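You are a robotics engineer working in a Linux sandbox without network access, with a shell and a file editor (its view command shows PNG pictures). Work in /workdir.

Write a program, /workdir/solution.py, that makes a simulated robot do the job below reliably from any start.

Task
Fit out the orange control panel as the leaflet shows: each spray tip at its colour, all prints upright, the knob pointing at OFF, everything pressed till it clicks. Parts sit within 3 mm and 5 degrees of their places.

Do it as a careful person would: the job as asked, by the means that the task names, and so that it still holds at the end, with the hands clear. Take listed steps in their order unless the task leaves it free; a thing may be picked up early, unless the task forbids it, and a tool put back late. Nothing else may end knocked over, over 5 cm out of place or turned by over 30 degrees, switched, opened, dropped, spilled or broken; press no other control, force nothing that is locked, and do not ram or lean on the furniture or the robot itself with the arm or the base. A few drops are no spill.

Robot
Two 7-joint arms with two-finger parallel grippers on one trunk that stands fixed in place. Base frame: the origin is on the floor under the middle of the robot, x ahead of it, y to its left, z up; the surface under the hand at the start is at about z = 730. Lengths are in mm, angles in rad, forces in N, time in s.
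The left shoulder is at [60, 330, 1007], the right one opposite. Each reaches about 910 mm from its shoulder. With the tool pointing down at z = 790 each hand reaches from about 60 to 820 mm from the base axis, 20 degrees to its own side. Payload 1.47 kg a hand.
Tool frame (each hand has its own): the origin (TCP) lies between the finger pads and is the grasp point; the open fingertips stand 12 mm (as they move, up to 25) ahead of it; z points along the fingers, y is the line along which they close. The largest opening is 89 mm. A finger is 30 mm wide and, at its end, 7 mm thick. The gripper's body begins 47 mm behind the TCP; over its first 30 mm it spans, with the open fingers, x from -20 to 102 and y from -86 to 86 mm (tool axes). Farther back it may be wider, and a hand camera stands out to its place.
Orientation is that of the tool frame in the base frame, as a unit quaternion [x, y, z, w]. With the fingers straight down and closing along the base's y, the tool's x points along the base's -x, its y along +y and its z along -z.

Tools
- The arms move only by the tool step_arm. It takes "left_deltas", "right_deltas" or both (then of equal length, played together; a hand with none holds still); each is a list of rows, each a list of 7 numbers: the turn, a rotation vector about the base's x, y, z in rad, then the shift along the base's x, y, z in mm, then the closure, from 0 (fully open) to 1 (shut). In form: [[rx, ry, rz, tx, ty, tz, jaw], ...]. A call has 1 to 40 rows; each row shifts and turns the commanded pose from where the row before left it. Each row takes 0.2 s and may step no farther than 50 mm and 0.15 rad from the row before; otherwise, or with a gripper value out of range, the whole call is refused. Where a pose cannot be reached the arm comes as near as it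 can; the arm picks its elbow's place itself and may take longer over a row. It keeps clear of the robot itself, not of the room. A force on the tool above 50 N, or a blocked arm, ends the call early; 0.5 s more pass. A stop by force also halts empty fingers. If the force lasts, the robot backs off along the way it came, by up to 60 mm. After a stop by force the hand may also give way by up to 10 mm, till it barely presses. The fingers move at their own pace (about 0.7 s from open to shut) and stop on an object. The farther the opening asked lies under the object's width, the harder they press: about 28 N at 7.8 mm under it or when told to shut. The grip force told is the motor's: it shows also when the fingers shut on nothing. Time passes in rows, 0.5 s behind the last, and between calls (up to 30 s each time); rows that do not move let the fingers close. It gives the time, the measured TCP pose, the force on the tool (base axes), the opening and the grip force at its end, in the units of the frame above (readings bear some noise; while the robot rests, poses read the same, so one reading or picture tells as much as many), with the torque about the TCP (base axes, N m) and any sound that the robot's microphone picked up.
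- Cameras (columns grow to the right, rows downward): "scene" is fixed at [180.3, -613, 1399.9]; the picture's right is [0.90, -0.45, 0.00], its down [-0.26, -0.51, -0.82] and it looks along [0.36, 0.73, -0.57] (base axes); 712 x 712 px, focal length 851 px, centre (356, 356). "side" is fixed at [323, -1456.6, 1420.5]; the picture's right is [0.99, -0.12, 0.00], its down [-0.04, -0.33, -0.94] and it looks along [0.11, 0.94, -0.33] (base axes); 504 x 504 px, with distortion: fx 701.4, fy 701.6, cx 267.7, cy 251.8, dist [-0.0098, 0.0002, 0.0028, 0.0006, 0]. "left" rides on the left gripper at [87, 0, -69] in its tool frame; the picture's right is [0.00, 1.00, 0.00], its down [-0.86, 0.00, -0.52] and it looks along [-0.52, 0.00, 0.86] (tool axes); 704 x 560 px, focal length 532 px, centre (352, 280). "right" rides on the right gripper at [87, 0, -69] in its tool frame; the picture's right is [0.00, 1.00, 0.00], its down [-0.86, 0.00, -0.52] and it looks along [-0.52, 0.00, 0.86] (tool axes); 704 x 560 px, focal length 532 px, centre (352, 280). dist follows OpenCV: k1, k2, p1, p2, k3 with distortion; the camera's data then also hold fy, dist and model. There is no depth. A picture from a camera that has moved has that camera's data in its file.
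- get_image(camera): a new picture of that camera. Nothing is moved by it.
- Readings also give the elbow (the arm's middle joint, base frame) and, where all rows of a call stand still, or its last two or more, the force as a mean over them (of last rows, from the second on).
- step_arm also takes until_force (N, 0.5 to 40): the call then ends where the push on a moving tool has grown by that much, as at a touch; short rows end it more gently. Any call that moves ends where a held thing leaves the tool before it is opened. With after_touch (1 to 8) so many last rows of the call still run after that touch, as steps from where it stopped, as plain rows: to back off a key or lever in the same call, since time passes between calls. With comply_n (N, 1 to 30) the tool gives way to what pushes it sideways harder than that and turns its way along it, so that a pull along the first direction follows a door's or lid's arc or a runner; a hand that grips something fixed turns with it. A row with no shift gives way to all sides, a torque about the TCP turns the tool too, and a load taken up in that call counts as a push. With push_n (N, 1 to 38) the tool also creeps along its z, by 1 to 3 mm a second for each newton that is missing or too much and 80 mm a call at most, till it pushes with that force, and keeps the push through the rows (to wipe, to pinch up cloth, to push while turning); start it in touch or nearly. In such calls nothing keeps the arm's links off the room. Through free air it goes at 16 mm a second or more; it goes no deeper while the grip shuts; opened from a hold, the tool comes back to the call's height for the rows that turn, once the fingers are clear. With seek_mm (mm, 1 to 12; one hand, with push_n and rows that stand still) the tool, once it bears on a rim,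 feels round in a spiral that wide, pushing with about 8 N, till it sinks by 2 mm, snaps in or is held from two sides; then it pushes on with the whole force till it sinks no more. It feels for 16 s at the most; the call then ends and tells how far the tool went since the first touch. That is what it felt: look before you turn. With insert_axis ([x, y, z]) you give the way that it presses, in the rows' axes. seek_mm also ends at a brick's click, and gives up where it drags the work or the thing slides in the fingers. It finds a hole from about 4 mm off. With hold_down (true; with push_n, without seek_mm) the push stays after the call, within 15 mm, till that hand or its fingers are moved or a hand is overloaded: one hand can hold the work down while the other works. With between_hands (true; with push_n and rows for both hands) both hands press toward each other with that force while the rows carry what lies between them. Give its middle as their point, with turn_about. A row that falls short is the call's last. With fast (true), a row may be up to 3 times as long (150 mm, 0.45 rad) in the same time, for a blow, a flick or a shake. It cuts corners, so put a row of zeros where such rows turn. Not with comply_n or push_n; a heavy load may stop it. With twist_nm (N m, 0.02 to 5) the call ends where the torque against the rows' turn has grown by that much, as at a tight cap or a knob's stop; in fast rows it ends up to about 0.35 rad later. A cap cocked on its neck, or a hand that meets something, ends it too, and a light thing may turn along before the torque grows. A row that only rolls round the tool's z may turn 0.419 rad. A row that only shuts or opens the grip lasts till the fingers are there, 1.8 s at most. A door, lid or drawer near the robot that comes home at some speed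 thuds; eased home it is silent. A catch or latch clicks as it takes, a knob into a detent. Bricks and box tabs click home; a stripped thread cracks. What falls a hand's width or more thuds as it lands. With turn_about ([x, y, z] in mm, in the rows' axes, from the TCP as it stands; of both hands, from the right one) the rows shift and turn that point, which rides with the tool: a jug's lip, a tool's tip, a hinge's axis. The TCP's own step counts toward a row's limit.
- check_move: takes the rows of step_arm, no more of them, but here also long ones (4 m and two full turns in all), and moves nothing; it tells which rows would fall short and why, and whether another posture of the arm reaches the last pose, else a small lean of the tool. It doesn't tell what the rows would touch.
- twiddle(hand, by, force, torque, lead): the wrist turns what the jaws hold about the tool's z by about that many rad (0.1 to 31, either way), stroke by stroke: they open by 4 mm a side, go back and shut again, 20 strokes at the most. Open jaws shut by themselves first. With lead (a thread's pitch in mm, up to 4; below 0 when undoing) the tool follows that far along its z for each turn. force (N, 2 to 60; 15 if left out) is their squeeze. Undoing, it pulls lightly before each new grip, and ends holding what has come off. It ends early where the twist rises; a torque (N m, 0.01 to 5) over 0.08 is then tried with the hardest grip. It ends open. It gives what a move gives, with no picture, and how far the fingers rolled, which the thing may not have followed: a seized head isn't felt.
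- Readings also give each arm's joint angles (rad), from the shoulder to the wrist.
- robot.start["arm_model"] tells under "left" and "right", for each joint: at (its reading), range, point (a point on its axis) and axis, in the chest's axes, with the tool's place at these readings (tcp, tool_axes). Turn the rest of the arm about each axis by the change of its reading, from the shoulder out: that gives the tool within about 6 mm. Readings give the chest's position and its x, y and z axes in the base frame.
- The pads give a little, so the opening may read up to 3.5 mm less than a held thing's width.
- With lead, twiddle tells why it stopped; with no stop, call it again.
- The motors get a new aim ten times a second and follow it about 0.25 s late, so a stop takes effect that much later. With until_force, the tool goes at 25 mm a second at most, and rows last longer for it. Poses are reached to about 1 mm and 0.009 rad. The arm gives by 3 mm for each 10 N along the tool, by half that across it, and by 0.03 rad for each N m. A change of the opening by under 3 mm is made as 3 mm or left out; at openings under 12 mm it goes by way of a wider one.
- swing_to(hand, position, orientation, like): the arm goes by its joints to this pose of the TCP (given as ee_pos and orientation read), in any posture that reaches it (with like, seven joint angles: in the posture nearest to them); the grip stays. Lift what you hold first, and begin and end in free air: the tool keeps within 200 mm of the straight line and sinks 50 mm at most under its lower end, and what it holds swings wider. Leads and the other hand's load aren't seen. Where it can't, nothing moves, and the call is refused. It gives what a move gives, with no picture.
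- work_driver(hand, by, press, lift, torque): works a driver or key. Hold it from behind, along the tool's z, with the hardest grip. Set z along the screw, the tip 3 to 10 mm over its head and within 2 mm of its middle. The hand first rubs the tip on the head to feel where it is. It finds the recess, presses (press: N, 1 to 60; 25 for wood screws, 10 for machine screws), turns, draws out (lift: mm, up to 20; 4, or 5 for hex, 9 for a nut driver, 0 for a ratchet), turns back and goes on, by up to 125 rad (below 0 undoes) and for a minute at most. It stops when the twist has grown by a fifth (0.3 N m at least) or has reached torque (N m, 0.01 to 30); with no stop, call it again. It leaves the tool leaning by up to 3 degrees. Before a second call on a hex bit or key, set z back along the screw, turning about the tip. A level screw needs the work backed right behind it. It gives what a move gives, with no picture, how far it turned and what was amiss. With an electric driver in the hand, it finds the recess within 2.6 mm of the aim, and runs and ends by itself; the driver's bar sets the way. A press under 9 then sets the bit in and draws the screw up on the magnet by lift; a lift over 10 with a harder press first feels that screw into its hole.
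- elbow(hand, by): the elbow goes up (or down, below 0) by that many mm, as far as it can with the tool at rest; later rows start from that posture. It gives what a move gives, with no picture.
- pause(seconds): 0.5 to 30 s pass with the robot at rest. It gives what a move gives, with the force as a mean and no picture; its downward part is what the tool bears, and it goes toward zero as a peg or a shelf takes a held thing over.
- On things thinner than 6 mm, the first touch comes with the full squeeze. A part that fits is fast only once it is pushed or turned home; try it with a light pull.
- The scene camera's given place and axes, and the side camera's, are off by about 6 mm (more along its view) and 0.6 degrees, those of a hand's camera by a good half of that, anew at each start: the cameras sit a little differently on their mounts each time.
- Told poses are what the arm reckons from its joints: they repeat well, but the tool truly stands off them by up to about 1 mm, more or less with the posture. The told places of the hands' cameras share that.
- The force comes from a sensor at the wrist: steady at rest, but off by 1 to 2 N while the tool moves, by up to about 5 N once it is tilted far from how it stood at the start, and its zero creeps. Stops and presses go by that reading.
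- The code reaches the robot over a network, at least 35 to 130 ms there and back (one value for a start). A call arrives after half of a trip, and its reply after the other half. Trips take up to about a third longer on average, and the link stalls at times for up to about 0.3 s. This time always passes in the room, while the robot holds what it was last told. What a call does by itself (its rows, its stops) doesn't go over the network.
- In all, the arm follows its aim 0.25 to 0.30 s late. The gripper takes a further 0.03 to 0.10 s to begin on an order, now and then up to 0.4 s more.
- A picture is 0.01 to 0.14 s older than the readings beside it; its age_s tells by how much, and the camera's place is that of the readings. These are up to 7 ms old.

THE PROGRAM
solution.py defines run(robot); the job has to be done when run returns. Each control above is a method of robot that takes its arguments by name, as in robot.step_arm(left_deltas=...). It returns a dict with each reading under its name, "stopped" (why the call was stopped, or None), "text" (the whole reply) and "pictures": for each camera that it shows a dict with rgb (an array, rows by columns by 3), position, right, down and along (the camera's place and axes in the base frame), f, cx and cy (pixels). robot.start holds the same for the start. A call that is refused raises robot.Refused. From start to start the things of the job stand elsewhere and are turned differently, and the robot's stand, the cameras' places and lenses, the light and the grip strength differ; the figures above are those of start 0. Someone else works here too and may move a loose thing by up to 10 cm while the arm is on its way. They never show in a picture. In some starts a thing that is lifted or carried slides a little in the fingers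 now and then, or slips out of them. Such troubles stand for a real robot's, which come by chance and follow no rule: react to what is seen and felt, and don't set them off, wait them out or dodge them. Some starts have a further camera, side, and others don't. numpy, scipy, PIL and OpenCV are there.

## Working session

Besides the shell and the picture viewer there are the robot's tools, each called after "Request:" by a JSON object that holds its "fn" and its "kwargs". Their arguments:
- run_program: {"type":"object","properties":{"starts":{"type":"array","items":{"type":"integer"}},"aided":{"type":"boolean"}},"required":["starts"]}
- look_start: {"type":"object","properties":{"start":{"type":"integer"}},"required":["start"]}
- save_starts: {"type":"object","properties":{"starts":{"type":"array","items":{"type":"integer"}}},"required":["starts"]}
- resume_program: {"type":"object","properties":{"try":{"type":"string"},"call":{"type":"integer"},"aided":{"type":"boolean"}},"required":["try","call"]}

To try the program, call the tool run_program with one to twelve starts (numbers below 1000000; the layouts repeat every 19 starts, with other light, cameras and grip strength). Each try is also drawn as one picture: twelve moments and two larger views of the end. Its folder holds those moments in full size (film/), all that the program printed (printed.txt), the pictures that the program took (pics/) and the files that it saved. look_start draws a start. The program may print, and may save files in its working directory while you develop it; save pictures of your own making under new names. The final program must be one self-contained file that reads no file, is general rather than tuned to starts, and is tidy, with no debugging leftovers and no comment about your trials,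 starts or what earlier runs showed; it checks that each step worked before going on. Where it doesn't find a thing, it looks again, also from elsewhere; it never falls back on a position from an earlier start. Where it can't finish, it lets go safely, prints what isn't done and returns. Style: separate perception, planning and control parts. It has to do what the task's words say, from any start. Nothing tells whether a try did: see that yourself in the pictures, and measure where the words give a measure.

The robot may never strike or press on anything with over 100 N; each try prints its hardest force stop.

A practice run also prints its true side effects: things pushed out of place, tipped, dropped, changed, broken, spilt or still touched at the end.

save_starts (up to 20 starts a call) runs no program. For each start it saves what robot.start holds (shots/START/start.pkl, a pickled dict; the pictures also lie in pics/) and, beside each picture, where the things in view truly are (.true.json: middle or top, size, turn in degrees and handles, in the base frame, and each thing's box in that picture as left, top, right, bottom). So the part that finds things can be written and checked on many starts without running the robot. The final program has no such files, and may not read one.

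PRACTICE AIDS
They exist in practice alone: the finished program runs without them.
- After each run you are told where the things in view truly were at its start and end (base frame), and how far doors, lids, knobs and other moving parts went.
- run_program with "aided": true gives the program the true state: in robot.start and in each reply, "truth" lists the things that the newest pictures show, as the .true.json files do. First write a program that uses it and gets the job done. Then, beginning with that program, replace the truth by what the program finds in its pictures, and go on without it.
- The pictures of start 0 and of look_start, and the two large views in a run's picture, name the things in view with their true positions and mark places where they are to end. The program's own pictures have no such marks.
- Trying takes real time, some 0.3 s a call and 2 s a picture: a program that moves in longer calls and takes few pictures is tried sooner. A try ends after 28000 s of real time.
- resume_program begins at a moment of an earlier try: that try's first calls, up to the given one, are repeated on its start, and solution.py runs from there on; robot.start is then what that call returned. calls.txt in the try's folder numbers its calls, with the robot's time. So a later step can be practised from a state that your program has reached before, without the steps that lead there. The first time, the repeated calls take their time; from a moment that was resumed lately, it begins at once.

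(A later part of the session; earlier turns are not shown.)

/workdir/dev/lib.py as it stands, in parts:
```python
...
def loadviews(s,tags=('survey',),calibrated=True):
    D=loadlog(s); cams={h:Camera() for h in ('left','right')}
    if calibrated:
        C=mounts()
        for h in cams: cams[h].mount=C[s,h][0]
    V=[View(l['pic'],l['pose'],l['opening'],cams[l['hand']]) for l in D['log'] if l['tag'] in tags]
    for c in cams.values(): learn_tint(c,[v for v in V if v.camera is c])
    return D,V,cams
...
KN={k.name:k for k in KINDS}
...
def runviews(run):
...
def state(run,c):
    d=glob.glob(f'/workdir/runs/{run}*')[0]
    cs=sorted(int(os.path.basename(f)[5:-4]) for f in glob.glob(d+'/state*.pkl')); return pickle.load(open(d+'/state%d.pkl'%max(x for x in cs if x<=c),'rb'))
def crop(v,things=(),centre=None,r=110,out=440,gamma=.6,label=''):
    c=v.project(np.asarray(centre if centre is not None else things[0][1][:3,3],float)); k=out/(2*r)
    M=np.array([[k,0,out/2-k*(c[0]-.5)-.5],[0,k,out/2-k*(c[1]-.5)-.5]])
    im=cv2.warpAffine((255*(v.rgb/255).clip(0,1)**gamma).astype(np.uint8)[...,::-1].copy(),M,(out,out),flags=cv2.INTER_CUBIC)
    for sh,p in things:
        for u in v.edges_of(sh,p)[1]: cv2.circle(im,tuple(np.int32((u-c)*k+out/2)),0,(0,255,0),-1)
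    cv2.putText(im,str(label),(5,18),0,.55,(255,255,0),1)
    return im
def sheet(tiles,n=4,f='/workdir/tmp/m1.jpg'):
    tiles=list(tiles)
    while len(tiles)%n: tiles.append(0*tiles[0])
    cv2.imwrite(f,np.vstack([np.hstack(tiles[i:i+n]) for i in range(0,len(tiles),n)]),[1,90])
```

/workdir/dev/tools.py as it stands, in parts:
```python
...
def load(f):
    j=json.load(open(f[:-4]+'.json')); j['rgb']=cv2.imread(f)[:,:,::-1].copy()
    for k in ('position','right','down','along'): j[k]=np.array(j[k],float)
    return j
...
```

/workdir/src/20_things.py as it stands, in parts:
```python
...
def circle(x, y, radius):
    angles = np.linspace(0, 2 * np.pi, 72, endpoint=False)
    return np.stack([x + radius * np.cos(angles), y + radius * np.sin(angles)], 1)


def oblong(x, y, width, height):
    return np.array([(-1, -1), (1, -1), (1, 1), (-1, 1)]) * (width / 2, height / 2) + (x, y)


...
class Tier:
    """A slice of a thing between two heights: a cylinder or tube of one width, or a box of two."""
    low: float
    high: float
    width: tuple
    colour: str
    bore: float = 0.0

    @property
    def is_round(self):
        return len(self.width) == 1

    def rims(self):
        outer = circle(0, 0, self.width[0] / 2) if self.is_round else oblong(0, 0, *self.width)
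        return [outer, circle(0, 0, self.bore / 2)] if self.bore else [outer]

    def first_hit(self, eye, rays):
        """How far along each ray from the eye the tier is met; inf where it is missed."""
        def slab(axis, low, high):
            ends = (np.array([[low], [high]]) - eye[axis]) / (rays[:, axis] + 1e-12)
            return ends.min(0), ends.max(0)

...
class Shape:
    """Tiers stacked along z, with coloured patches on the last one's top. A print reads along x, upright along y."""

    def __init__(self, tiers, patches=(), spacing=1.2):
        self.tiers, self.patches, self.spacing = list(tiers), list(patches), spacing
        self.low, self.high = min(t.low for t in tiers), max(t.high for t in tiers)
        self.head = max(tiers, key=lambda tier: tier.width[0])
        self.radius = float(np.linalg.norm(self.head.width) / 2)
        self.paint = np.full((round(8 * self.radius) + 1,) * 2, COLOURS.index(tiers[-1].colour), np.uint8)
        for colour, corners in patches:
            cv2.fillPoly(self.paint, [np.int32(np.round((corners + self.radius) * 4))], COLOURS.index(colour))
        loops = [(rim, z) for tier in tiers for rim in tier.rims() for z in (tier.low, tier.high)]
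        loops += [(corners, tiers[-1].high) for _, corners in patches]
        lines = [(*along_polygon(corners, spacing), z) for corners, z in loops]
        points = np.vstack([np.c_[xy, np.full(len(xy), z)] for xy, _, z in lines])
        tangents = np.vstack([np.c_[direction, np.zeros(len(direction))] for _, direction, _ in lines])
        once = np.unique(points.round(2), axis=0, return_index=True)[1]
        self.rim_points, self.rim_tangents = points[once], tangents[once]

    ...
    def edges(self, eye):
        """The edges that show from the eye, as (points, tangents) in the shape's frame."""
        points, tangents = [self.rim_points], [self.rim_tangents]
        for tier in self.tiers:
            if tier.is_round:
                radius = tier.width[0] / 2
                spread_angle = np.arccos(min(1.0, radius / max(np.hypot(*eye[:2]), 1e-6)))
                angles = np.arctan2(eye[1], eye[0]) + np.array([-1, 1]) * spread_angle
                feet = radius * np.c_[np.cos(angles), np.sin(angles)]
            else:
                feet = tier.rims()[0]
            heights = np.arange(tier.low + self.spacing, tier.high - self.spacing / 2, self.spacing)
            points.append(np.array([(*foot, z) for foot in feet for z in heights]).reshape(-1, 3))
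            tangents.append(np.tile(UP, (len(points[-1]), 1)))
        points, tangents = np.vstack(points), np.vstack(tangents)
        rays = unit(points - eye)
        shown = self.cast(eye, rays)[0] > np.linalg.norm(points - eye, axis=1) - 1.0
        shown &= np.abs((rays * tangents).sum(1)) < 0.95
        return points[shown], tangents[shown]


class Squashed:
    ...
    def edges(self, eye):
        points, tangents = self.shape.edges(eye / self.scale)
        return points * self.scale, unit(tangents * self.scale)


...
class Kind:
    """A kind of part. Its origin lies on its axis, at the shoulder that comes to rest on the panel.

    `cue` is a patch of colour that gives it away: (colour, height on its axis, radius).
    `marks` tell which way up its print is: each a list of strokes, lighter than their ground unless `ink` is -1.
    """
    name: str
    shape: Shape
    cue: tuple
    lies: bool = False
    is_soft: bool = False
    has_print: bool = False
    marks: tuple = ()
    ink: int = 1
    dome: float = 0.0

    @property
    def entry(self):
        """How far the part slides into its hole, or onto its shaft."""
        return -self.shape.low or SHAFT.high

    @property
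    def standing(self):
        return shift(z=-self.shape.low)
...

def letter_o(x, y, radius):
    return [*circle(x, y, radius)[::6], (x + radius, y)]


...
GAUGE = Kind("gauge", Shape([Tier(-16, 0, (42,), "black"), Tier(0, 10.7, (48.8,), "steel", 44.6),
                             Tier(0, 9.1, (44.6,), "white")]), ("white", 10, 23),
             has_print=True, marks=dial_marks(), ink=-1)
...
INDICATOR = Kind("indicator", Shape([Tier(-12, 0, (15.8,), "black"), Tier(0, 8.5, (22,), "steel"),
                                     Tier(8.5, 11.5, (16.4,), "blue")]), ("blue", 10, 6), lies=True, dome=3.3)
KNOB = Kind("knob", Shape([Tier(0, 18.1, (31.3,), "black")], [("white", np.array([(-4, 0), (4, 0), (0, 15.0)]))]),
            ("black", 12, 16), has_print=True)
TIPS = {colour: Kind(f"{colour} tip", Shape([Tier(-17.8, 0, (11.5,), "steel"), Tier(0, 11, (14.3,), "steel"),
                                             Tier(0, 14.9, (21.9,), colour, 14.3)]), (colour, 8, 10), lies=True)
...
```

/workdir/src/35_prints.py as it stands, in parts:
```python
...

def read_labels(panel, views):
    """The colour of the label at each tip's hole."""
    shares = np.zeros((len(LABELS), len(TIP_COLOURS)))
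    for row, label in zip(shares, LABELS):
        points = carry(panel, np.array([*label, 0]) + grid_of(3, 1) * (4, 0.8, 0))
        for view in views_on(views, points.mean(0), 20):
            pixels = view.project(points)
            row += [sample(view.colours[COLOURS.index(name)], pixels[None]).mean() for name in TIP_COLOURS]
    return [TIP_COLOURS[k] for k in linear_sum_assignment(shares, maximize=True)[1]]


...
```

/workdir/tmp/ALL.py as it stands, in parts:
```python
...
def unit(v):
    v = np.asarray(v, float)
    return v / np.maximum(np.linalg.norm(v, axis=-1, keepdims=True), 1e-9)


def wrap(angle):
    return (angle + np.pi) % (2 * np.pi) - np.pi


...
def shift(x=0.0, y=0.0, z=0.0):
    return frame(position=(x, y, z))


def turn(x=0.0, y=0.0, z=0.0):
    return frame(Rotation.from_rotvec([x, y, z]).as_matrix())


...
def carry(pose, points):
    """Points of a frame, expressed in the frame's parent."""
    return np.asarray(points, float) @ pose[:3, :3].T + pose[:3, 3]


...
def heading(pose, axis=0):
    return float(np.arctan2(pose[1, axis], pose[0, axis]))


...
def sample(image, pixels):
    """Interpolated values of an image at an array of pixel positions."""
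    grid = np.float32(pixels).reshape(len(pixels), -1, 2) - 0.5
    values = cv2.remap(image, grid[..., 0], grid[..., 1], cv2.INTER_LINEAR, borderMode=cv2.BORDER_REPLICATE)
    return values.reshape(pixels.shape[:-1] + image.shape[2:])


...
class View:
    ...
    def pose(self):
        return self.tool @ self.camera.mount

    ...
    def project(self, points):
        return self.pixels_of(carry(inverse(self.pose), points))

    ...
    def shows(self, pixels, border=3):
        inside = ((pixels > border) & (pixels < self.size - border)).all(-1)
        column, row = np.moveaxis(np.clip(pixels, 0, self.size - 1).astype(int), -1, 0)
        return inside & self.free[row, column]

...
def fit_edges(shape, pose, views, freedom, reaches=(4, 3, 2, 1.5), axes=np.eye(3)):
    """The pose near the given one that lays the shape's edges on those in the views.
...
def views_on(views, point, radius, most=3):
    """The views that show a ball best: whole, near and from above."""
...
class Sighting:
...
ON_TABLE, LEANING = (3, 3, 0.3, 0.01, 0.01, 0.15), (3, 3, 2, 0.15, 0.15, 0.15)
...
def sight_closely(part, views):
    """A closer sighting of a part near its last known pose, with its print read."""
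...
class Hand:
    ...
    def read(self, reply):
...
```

```bash
cd /workdir; python3 - <<'EOF'
f='src/20_things.py'; s=open(f).read()
s=s.replace("    dome: float = 0.0\n","")
s=s.replace('''Tier(8.5, 11.5, (16.4,), "blue")]), ("blue", 10, 6), lies=True, dome=3.3)''','''Tier(8.5, 11.5, (16.4,), "blue"), Tier(11.5, 14.5, (9,), "blue", is_dome=True)]),
                 ("blue", 10, 6), lies=True)''')
s=s.replace('''    bore: float = 0.0

''','''    bore: float = 0.0
    is_dome: bool = False

''')
s=s.replace('''    """A slice of a thing between two heights: a cylinder or tube of one width, or a box of two."""''','''    """A slice of a thing between two heights: a cylinder or tube of one width, or a box of two. A dome has no edges."""''')
s=s.replace("loops = [(rim, z) for tier in tiers for rim in tier.rims() for z in (tier.low, tier.high)]","loops = [(rim, z) for tier in tiers if not tier.is_dome for rim in tier.rims() for z in (tier.low, tier.high)]")
s=s.replace('''        for tier in self.tiers:
            if tier.is_round:
                radius''','''        for tier in (tier for tier in self.tiers if not tier.is_dome):
            if tier.is_round:
                radius''')
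open(f,'w').write(s)
EOF
cat > tmp/d1.py <<'EOF'
exec(open('dev/lib.py').read())
get=runviews('015'); T=[]
def part(name,c):
    S=state('015',c); n,p,s=[x for x in S['loose'] if x[0]==name][0]; return Sighting(KN[n],p,s)
for name,cs in (('gauge',(413,418,421)),('indicator',(534,537)),('indicator',(560,563)),('knob',(616,619))):
    p=part(name,cs[0])
    for c in cs:
        v=get(c); p=sight_closely(p,[v]); f=fit_edges(p.kind.shape,p.pose,[v],ON_TABLE,(1.5,))
        print(name,c,'%.2f sup %.2f'%(p.score,f.support),p.pose[:3,3],np.degrees(heading(p.pose)).round(1),p.pose[2,2].round(3))
        T.append(crop(v,[(p.kind.shape,p.pose)],r=120 if name=='gauge' else 75,out=400,label=f'{name} {c}'))
sheet(T,3)
EOF
python3 tmp/d1.py
```

```text
gauge 413 0.76 sup 0.69 [473.31 122.31 745.04] 89.9 1.0
gauge 418 0.76 sup 0.69 [474.35 122.05 744.75] 89.6 1.0
gauge 421 0.60 sup 0.45 [473.2  122.06 744.86] 94.0 1.0
indicator 534 0.52 sup 0.57 [537.73 412.19 741.12] -91.6 0.006
indicator 537 0.47 sup 0.49 [537.83 412.08 741.1 ] -90.2 0.012
indicator 560 0.83 sup 0.52 [335.76  56.5  743.98] -150.2 1.0
indicator 563 0.71 sup 0.63 [335.37  56.38 743.96] -150.5 1.0
knob 616 0.26 sup 0.65 [485.69 201.12 730.15] -43.0 1.0
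knob 619 0.16 sup 0.54 [485.77 201.49 730.02] -41.7 1.0
```

View /workdir/tmp/m1.jpg

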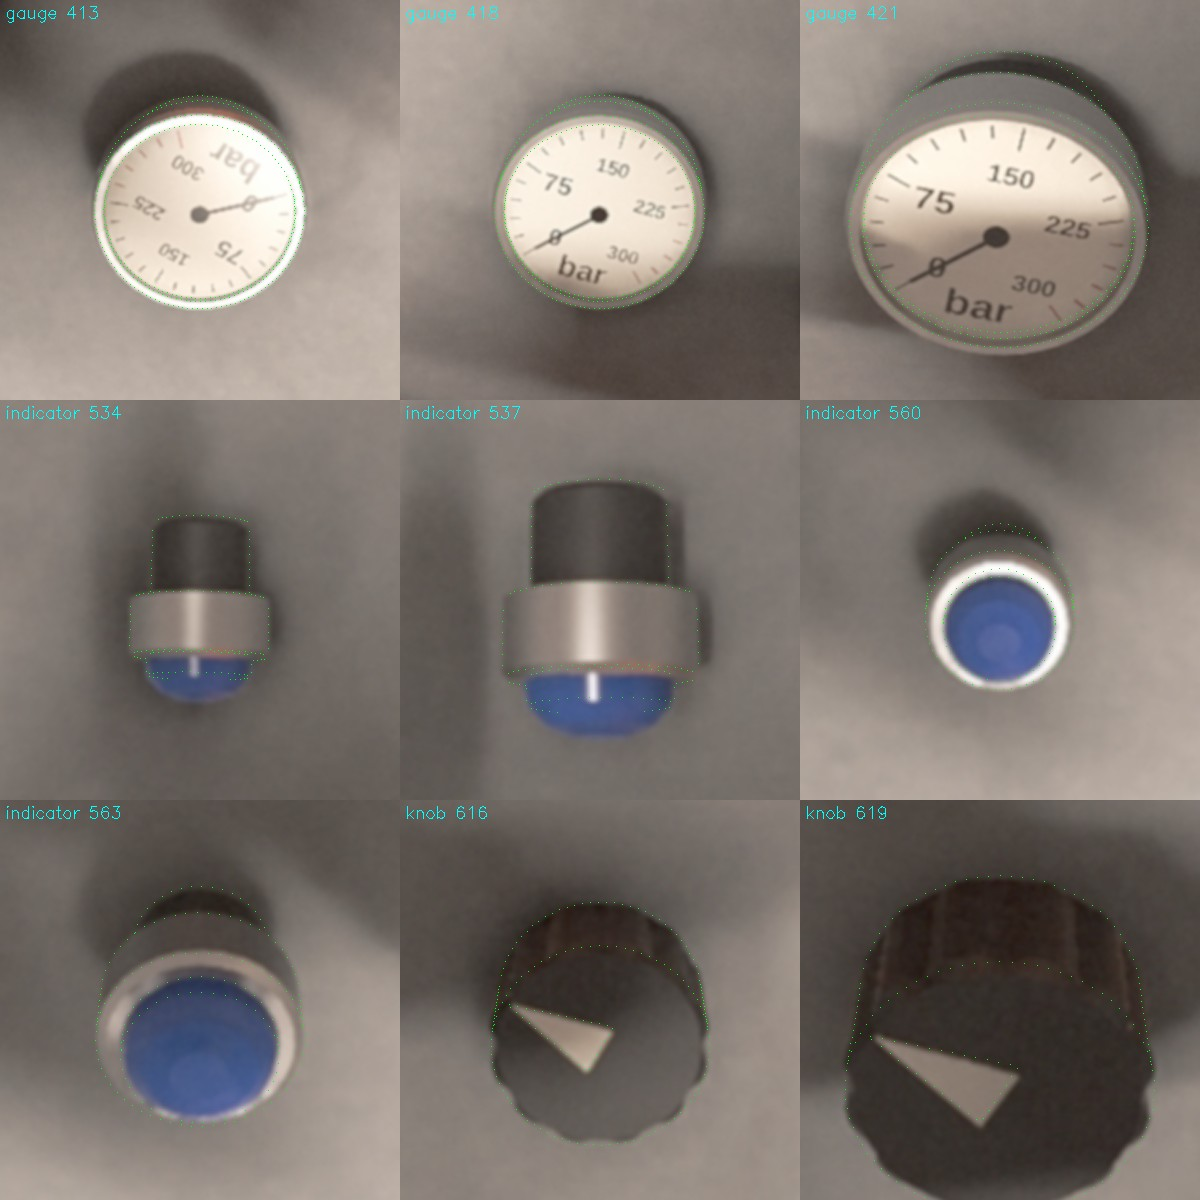

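```bash
cd /workdir; cat > tmp/d1.py <<'EOF'
exec(open('dev/lib.py').read())
get=runviews('015'); T=[]
def rect(v,pose,z,R,out=500,gamma=.6):
    m=(np.arange(out)+.5)/out*2*R-R
    P=np.stack(np.meshgrid(m,-m,[z]),-1)[:,:,0]
    im=sample(v.rgb,v.project(carry(pose,P)))
    im=(255*(im/im.max()).clip(0,1)**gamma).astype(np.uint8)[...,::-1].copy()
    return im,(lambda p: tuple(np.int32(np.round(((p[0]+R)/2/R*out*16-8,(R-p[1])/2/R*out*16-8)))))
for c,pos in ((413,(473.3,122.3,745)),(418,(474.35,122.05,744.75)),(421,(474.3,122,745))):
    v=get(c); pose=shift(*pos)@turn(z=np.radians(89)); im,px=rect(v,pose,9.1,27)
    for g in GAUGE.marks:
        for st in g:
            for p in st: cv2.circle(im,px(p),20,(0,255,0),-1,shift=4)
    for r in (22.3,24.4):
        for p in circle(0,0,r): cv2.circle(im,px(p),10,(0,0,255),-1,shift=4)
    T.append(im)
for c,pos in ((616,(485.7,201.1,730.1)),(619,(485.77,201.5,730))):
    v=get(c); pose=shift(*pos)@turn(z=np.radians(-45)); im,px=rect(v,pose,18.1,19)
    for p in [(-4,0),(4,0),(0,15),(0,0)]: cv2.circle(im,px(p),30,(0,255,0),-1,shift=4)
    for p in circle(0,0,15.65): cv2.circle(im,px(p),10,(0,0,255),-1,shift=4)
    T.append(im)
v=get(438); T.append(cv2.resize(np.uint8(v.rgb[200:560,172:532,::-1]),(500,500)))
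sheet(T,3)
EOF
python3 tmp/d1.py
```

```text
(no output)
```

View /workdir/tmp/m1.jpg

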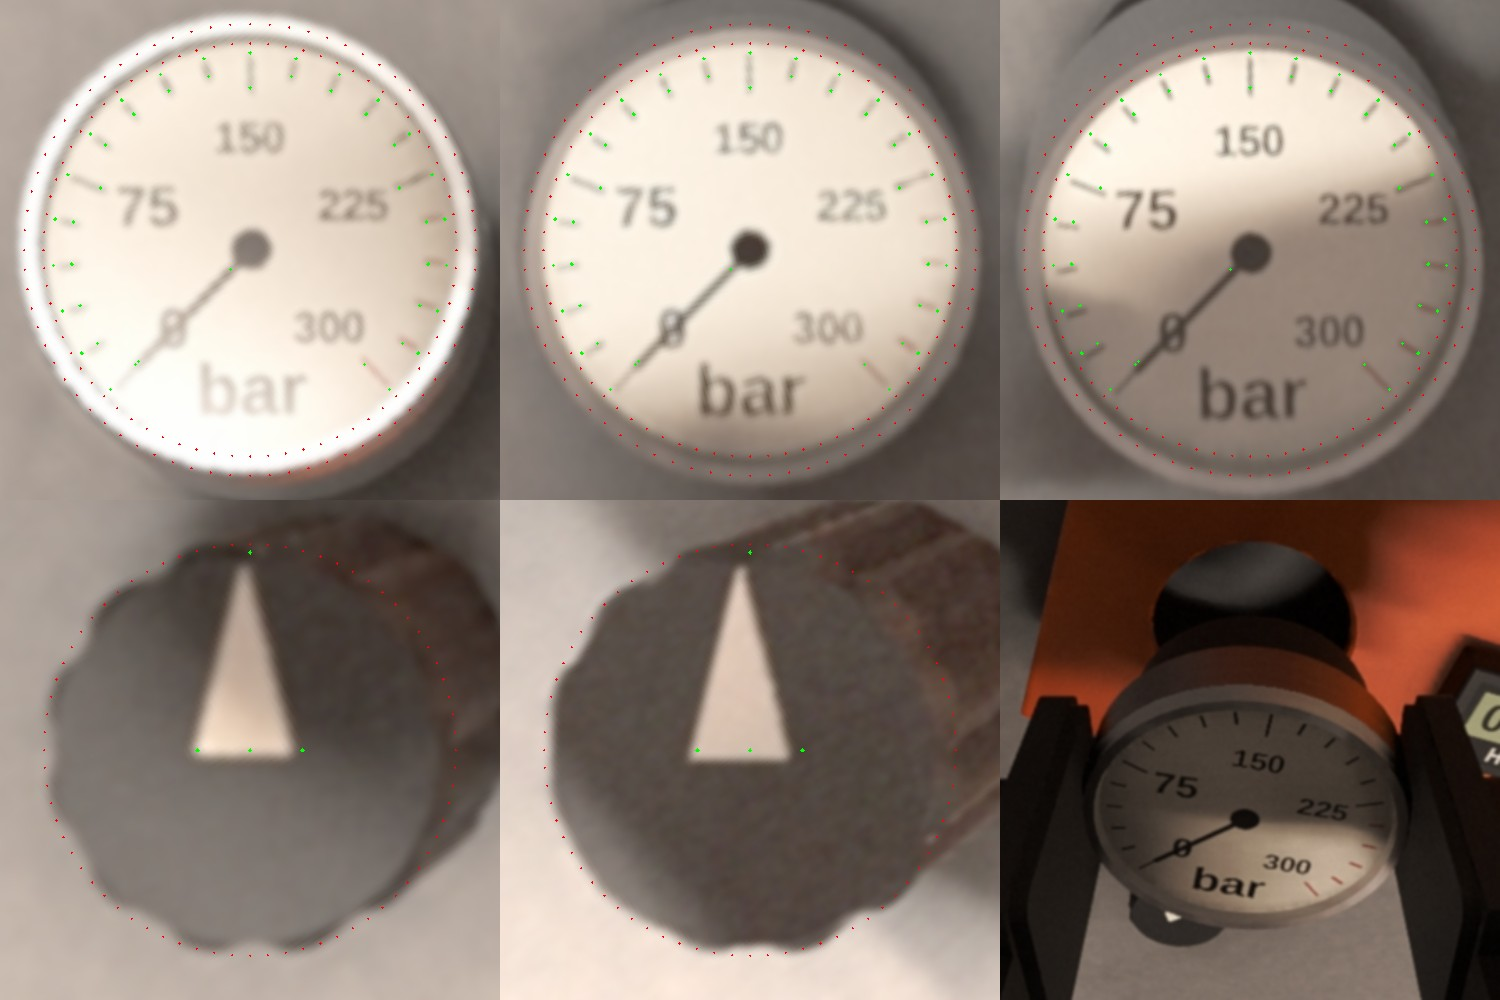

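```bash
cd /workdir; python3 - <<'EOF'
f='src/20_things.py'; s=open(f).read()
a=s.index('def letter_o('); b=s.index('TIPS = {')
new='''def strokes(width, *lines):
    """Thin oblongs along lines, each a list of points."""
    oblongs = []
    for start, end in (np.array(pair, float) for line in lines for pair in itertools.pairwise(line)):
        aside = unit(end - start)[::-1] * (width / 2, -width / 2)
        oblongs.append(np.array([start - aside, start + aside, end + aside, end - aside]))
    return oblongs


def letter_o(x, y, radius):
    return [*circle(x, y, radius)[::6], (x + radius, y)]


def letter_f(x, y):
    return [(x, y - 2.1), (x, y + 2), (x + 2.4, y + 2)], [(x, y), (x + 2.2, y)]


def dial():
    """The gauge's hub, its needle, which rests at the first tick, and its ticks."""
    ways = [np.array([np.cos(angle), np.sin(angle)]) for angle in np.radians(np.linspace(225, -45, 21))]
    ticks = [[(19.3 if k % 5 else 17.5) * way, 21.0 * way] for k, way in enumerate(ways)]
    return [circle(0, 0, 2.1), *strokes(0.9, [0 * ways[0], 17 * ways[0]]), *strokes(0.45, *ticks)]


DISPLAY = oblong(0, 2.5, 36.3, 11.3)
POINTER = np.array([(-3.9, 0), (3.9, 0), (0, 15.0)])
WORD_ON = strokes(0.7, letter_o(-2.7, 5.8, 2.2), [(1.2, 3.3), (1.2, 8.3), (4.8, 3.3), (4.8, 8.3)])
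WORD_OFF = strokes(0.7, letter_o(-3.7, -6.9, 1.9), *letter_f(-0.3, -6.9), *letter_f(3.4, -6.9))

GROMMET = Kind("grommet", Shape([Tier(-7, 0, (18,), "black", 12.1), Tier(0, 7.6, (26,), "black", 12.1)]),
               ("black", 4, 13), is_soft=True)
GAUGE = Kind("gauge", Shape([Tier(-16, 0, (42,), "black"), Tier(0, 10.7, (48.8,), "steel", 44.6),
                             Tier(0, 9.1, (44.6,), "white")]),
             ("white", 10, 23), marks=(dial(),), ink=-1)
METER = Kind("meter", Shape([Tier(-16, 0, (40, 20), "black"), Tier(0, 8.7, (45.8, 25.8), "black")],
                            [("display", DISPLAY)]),
             ("display", 9, 13), marks=([DISPLAY],))
ROCKER = Kind("rocker", Shape([Tier(-16, 0, (18, 26), "black"), Tier(0, 7.7, (23.8, 31.8), "black"),
                               Tier(7.7, 10.5, (16, 24), "red")]),
              ("red", 10, 11), marks=(WORD_ON, WORD_OFF))
INDICATOR = Kind("indicator", Shape([Tier(-12, 0, (15.8,), "black"), Tier(0, 8.5, (22,), "steel"),
                                     Tier(8.5, 11.5, (16.4,), "blue"), Tier(11.5, 14.5, (9,), "blue", is_dome=True)]),
                 ("blue", 10, 6), lies=True)
KNOB = Kind("knob", Shape([Tier(0, 18.1, (31.3,), "black")], [("white", POINTER)], relief=1.0),
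            ("black", 12, 16), marks=([POINTER],))
'''
s=s[:a]+new+s[b:]
s=s.replace("    has_print: bool = False\n","")
s=s.replace('''    `marks` tell which way up its print is: each a list of strokes, lighter than their ground unless `ink` is -1.''','''    `marks` tell which way up its print is: each a list of polygons, lighter than their ground unless `ink` is -1.''')
s=s.replace('''    @property
    def entry(self):''','''    @property
    def has_print(self):
        return bool(self.marks)

    @property
    def entry(self):''')
s=s.replace("def __init__(self, tiers, patches=(), spacing=1.2):\n        self.tiers, self.patches, self.spacing = list(tiers), list(patches), spacing\n",
 "def __init__(self, tiers, patches=(), spacing=1.2, relief=0.0):\n        self.tiers, self.spacing, self.face = list(tiers), spacing, tiers[-1].high + relief\n")
s=s.replace("loops += [(corners, tiers[-1].high) for _, corners in patches]","loops += [(corners, self.face) for _, corners in patches]")
open(f,'w').write(s)
f='src/35_prints.py'; s=open(f).read()
b=s.index('def read_labels')
new='''

def fit_print(kind, pose, view):
    """The pose, turned about its axis and slid across it so that the part's print lies on the picture's.

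    Returns it with how well they match, from 0 to 1.
    """
    step, spare = 0.25, 10
    half = int(max(np.linalg.norm(np.vstack(mark), axis=1).max() for mark in kind.marks) / step) + 8

    def detail(image, size):
        return cv2.GaussianBlur(image, (0, 0), size / step) - cv2.GaussianBlur(image, (0, 0), 3 * size / step)

    line = np.arange(-half - spare, half + spare + 1) * step
    pixels = view.project(carry(pose, np.stack(np.meshgrid(line, line, [kind.shape.face]), -1)[:, :, 0]))
    light = np.log(sample(view.rgb, pixels)[..., 1] + 25) * kind.ink
    drawings = [np.zeros((2 * half + 1,) * 2, np.uint8) for _ in kind.marks]
    for drawing, mark in zip(drawings, kind.marks):
        for corners in mark:
            cv2.fillPoly(drawing, [np.int32(np.round(16 * (corners / step + half)))], 1, shift=4)

    def matches(angles, size):
        picture = np.tanh(detail(light, size) / 0.08) * np.float32(view.shows(pixels))
        templates = [np.tanh(detail(np.float32(drawing), size) / 0.25) for drawing in drawings]
        for angle in angles:
            warp = cv2.getRotationMatrix2D((half, half), -np.degrees(angle), 1)
            maps = [cv2.matchTemplate(picture, cv2.warpAffine(t, warp, t.shape) / np.abs(t).sum(), cv2.TM_CCORR)
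                    for t in templates]
            slip = np.mean([cv2.minMaxLoc(response)[3] for response in maps], 0) - spare
            yield np.mean([response.max() for response in maps]), angle, *(slip * step)

    if not kind.shape.head.is_round:
        match, angle, _, _ = max(matches((0, np.pi), 0.35))
        return pose @ turn(z=angle), match
    rough = max(matches(np.radians(np.arange(0, 360, 3)), 0.6))[1]
    fine = np.array(list(matches(rough + np.radians(np.arange(-8, 8.1, 0.4)), 0.3)))
    weights = (fine[:, 0] - np.percentile(fine[:, 0], 70)).clip(1e-9)
    _, angle, x, y = weights @ fine / weights.sum()
    return pose @ shift(x, y) @ turn(z=angle), fine[:, 0].max()


'''
open(f,'w').write(new+s[b:])
EOF
cat > tmp/d2.py <<'EOF'
exec(open('dev/lib.py').read())
get=runviews('015')
for k,cs,pos,yaw in ((GAUGE,(413,418,421),(474,122,745),89),(KNOB,(616,619),(485.7,201.2,730.1),-45),(METER,(355,358),(472.2,12.8,746.3),162),(ROCKER,(475,478),(492.9,299.2,746.3),122)):
    for c in cs:
        v=get(c); out=[]
        for off in ((0,0),(1.3,0),(-1,1)):
            t=time.time()
            p,m=fit_print(k,shift(*pos)@shift(*off)@turn(z=np.radians(yaw)+(1.234 if k.shape.head.is_round else np.pi)),v)
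            out.append('%5.1f %s %.2f'%(np.degrees(wrap(heading(p)-np.radians(yaw))),p[:2,3]-pos[:2],m))
        print(k.name,c,' | '.join(out),'%.1fs'%(time.time()-t))
TR=pickle.load(open('tmp/truth.pkl','rb'))
for s in range(19):
    D,V,cams=loadviews(s,('survey','panel')); out=[]
    for n,p in TR[s][1:]:
        k=KN[n]
        if k.has_print:
            v=views_on(V,p[:3,3],25)[0]
            q,m=fit_print(k,p@turn(z=1.234 if k.shape.head.is_round else np.pi),v)
            out.append('%s %6.1f %.2f'%(n[:3],np.degrees(wrap(heading(q)-heading(p))),m))
    print(s,' | '.join(out))
EOF
python3 tmp/d2.py
```

```text
gauge 413   0.6 [-0.67  0.52] 0.40 |   0.6 [-0.67  0.51] 0.41 |   0.6 [-0.7   0.48] 0.40 0.2s
gauge 418   0.6 [0.31 0.15] 0.48 |   0.6 [0.31 0.1 ] 0.49 |   0.6 [0.29 0.01] 0.48 0.2s
gauge 421   0.5 [0.71 0.16] 0.52 |   0.5 [0.73 0.19] 0.52 |   0.5 [0.74 0.1 ] 0.53 0.2s
knob 616   0.1 [-0.2 -0.2] 0.78 |  -0.1 [-0.26 -0.22] 0.78 |  -0.0 [-0.21 -0.19] 0.78 0.2s
knob 619  -0.1 [-0.3  0.1] 0.78 |  -0.0 [-0.28  0.09] 0.77 |  -0.1 [-0.29  0.11] 0.77 0.2s
meter 355  -0.0 [0. 0.] 0.82 |  -0.0 [1.3 0. ] 0.81 |  -0.0 [-1.  1.] 0.81 0.0s
meter 358  -0.0 [0. 0.] 0.84 |  -0.0 [1.3 0. ] 0.83 |  -0.0 [-1.  1.] 0.83 0.0s
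rocker 475   0.0 [0. 0.] 0.73 |   0.0 [1.3 0. ] 0.73 |   0.0 [-1.  1.] 0.74 0.0s
rocker 478   0.0 [0. 0.] 0.78 |   0.0 [1.3 0. ] 0.77 |   0.0 [-1.  1.] 0.77 0.0s
0 gau    0.1 0.30 | met    0.0 0.73 | roc   -0.0 0.58 | kno   -1.3 0.67
1 gau   -0.3 0.27 | met   -0.0 0.75 | roc   -0.0 0.47 | kno    0.6 0.62
2 gau    0.5 0.48 | met    0.0 0.78 | roc    0.0 0.48 | kno    0.3 0.72
3 gau   -0.9 0.25 | met   -0.0 0.75 | roc   -0.0 0.64 | kno   -1.6 0.65
4 gau   -0.1 0.34 | met   -0.0 0.84 | roc   -0.0 0.69 | kno   -0.9 0.76
5 gau   -0.1 0.34 | met   -0.0 0.81 | roc    0.0 0.67 | kno    0.1 0.65
6 gau    0.5 0.34 | met   -0.0 0.76 | roc    0.0 0.63 | kno   -1.2 0.71
7 gau   -0.4 0.32 | met    0.0 0.78 | roc   -0.0 0.57 | kno   -0.6 0.69
8 gau  158.1 0.04 | met    0.0 0.79 | roc    0.0 0.76 | kno   -0.8 0.61
9 gau   -0.4 0.35 | met    0.0 0.78 | roc    0.0 0.60 | kno   -0.6 0.72
10 gau    0.4 0.29 | met    0.0 0.81 | roc    0.0 0.53 | kno    1.3 0.66
11 gau    0.8 0.23 | met    0.0 0.77 | roc    0.0 0.75 | kno    0.9 0.81
12 gau   -0.1 0.32 | met   -0.0 0.76 | roc    0.0 0.64 | kno   -1.3 0.68
13 gau   -0.9 0.21 | met    0.0 0.70 | roc   -0.0 0.65 | kno   -2.1 0.78
14 gau    0.0 0.40 | met    0.0 0.77 | roc   -0.0 0.75 | kno   -3.5 0.74
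15 gau   -0.3 0.47 | met    0.0 0.81 | roc   -0.0 0.50 | kno    0.1 0.79
16 gau    0.3 0.47 | met   -0.0 0.83 | roc   -0.0 0.66 | kno    0.5 0.68
17 gau   -0.4 0.39 | met   -0.0 0.80 | roc    0.0 0.70 | kno    0.3 0.76
18 gau    0.4 0.38 | met    0.0 0.78 | roc   -0.0 0.63 | kno   -0.7 0.75
```

```bash
cd /workdir; cat > tmp/d3.py <<'EOF'
exec(open('dev/lib.py').read())
TR=pickle.load(open('tmp/truth.pkl','rb')); T=[]
for s in (8,13):
    D,V,cams=loadviews(s,('survey','panel'))
    p=[p for n,p in TR[s][1:] if n=='gauge'][0]
    for v in views_on(V,p[:3,3],25,4):
        q,m=fit_print(GAUGE,p,v); T.append(crop(v,[],p[:3,3]+(0,0,9),r=60,out=300,gamma=1,label='%d %.1f %.2f'%(s,np.degrees(wrap(heading(q)-heading(p))),m)))
sheet(T,4)
EOF
python3 tmp/d3.py
```

```text
(no output)
```

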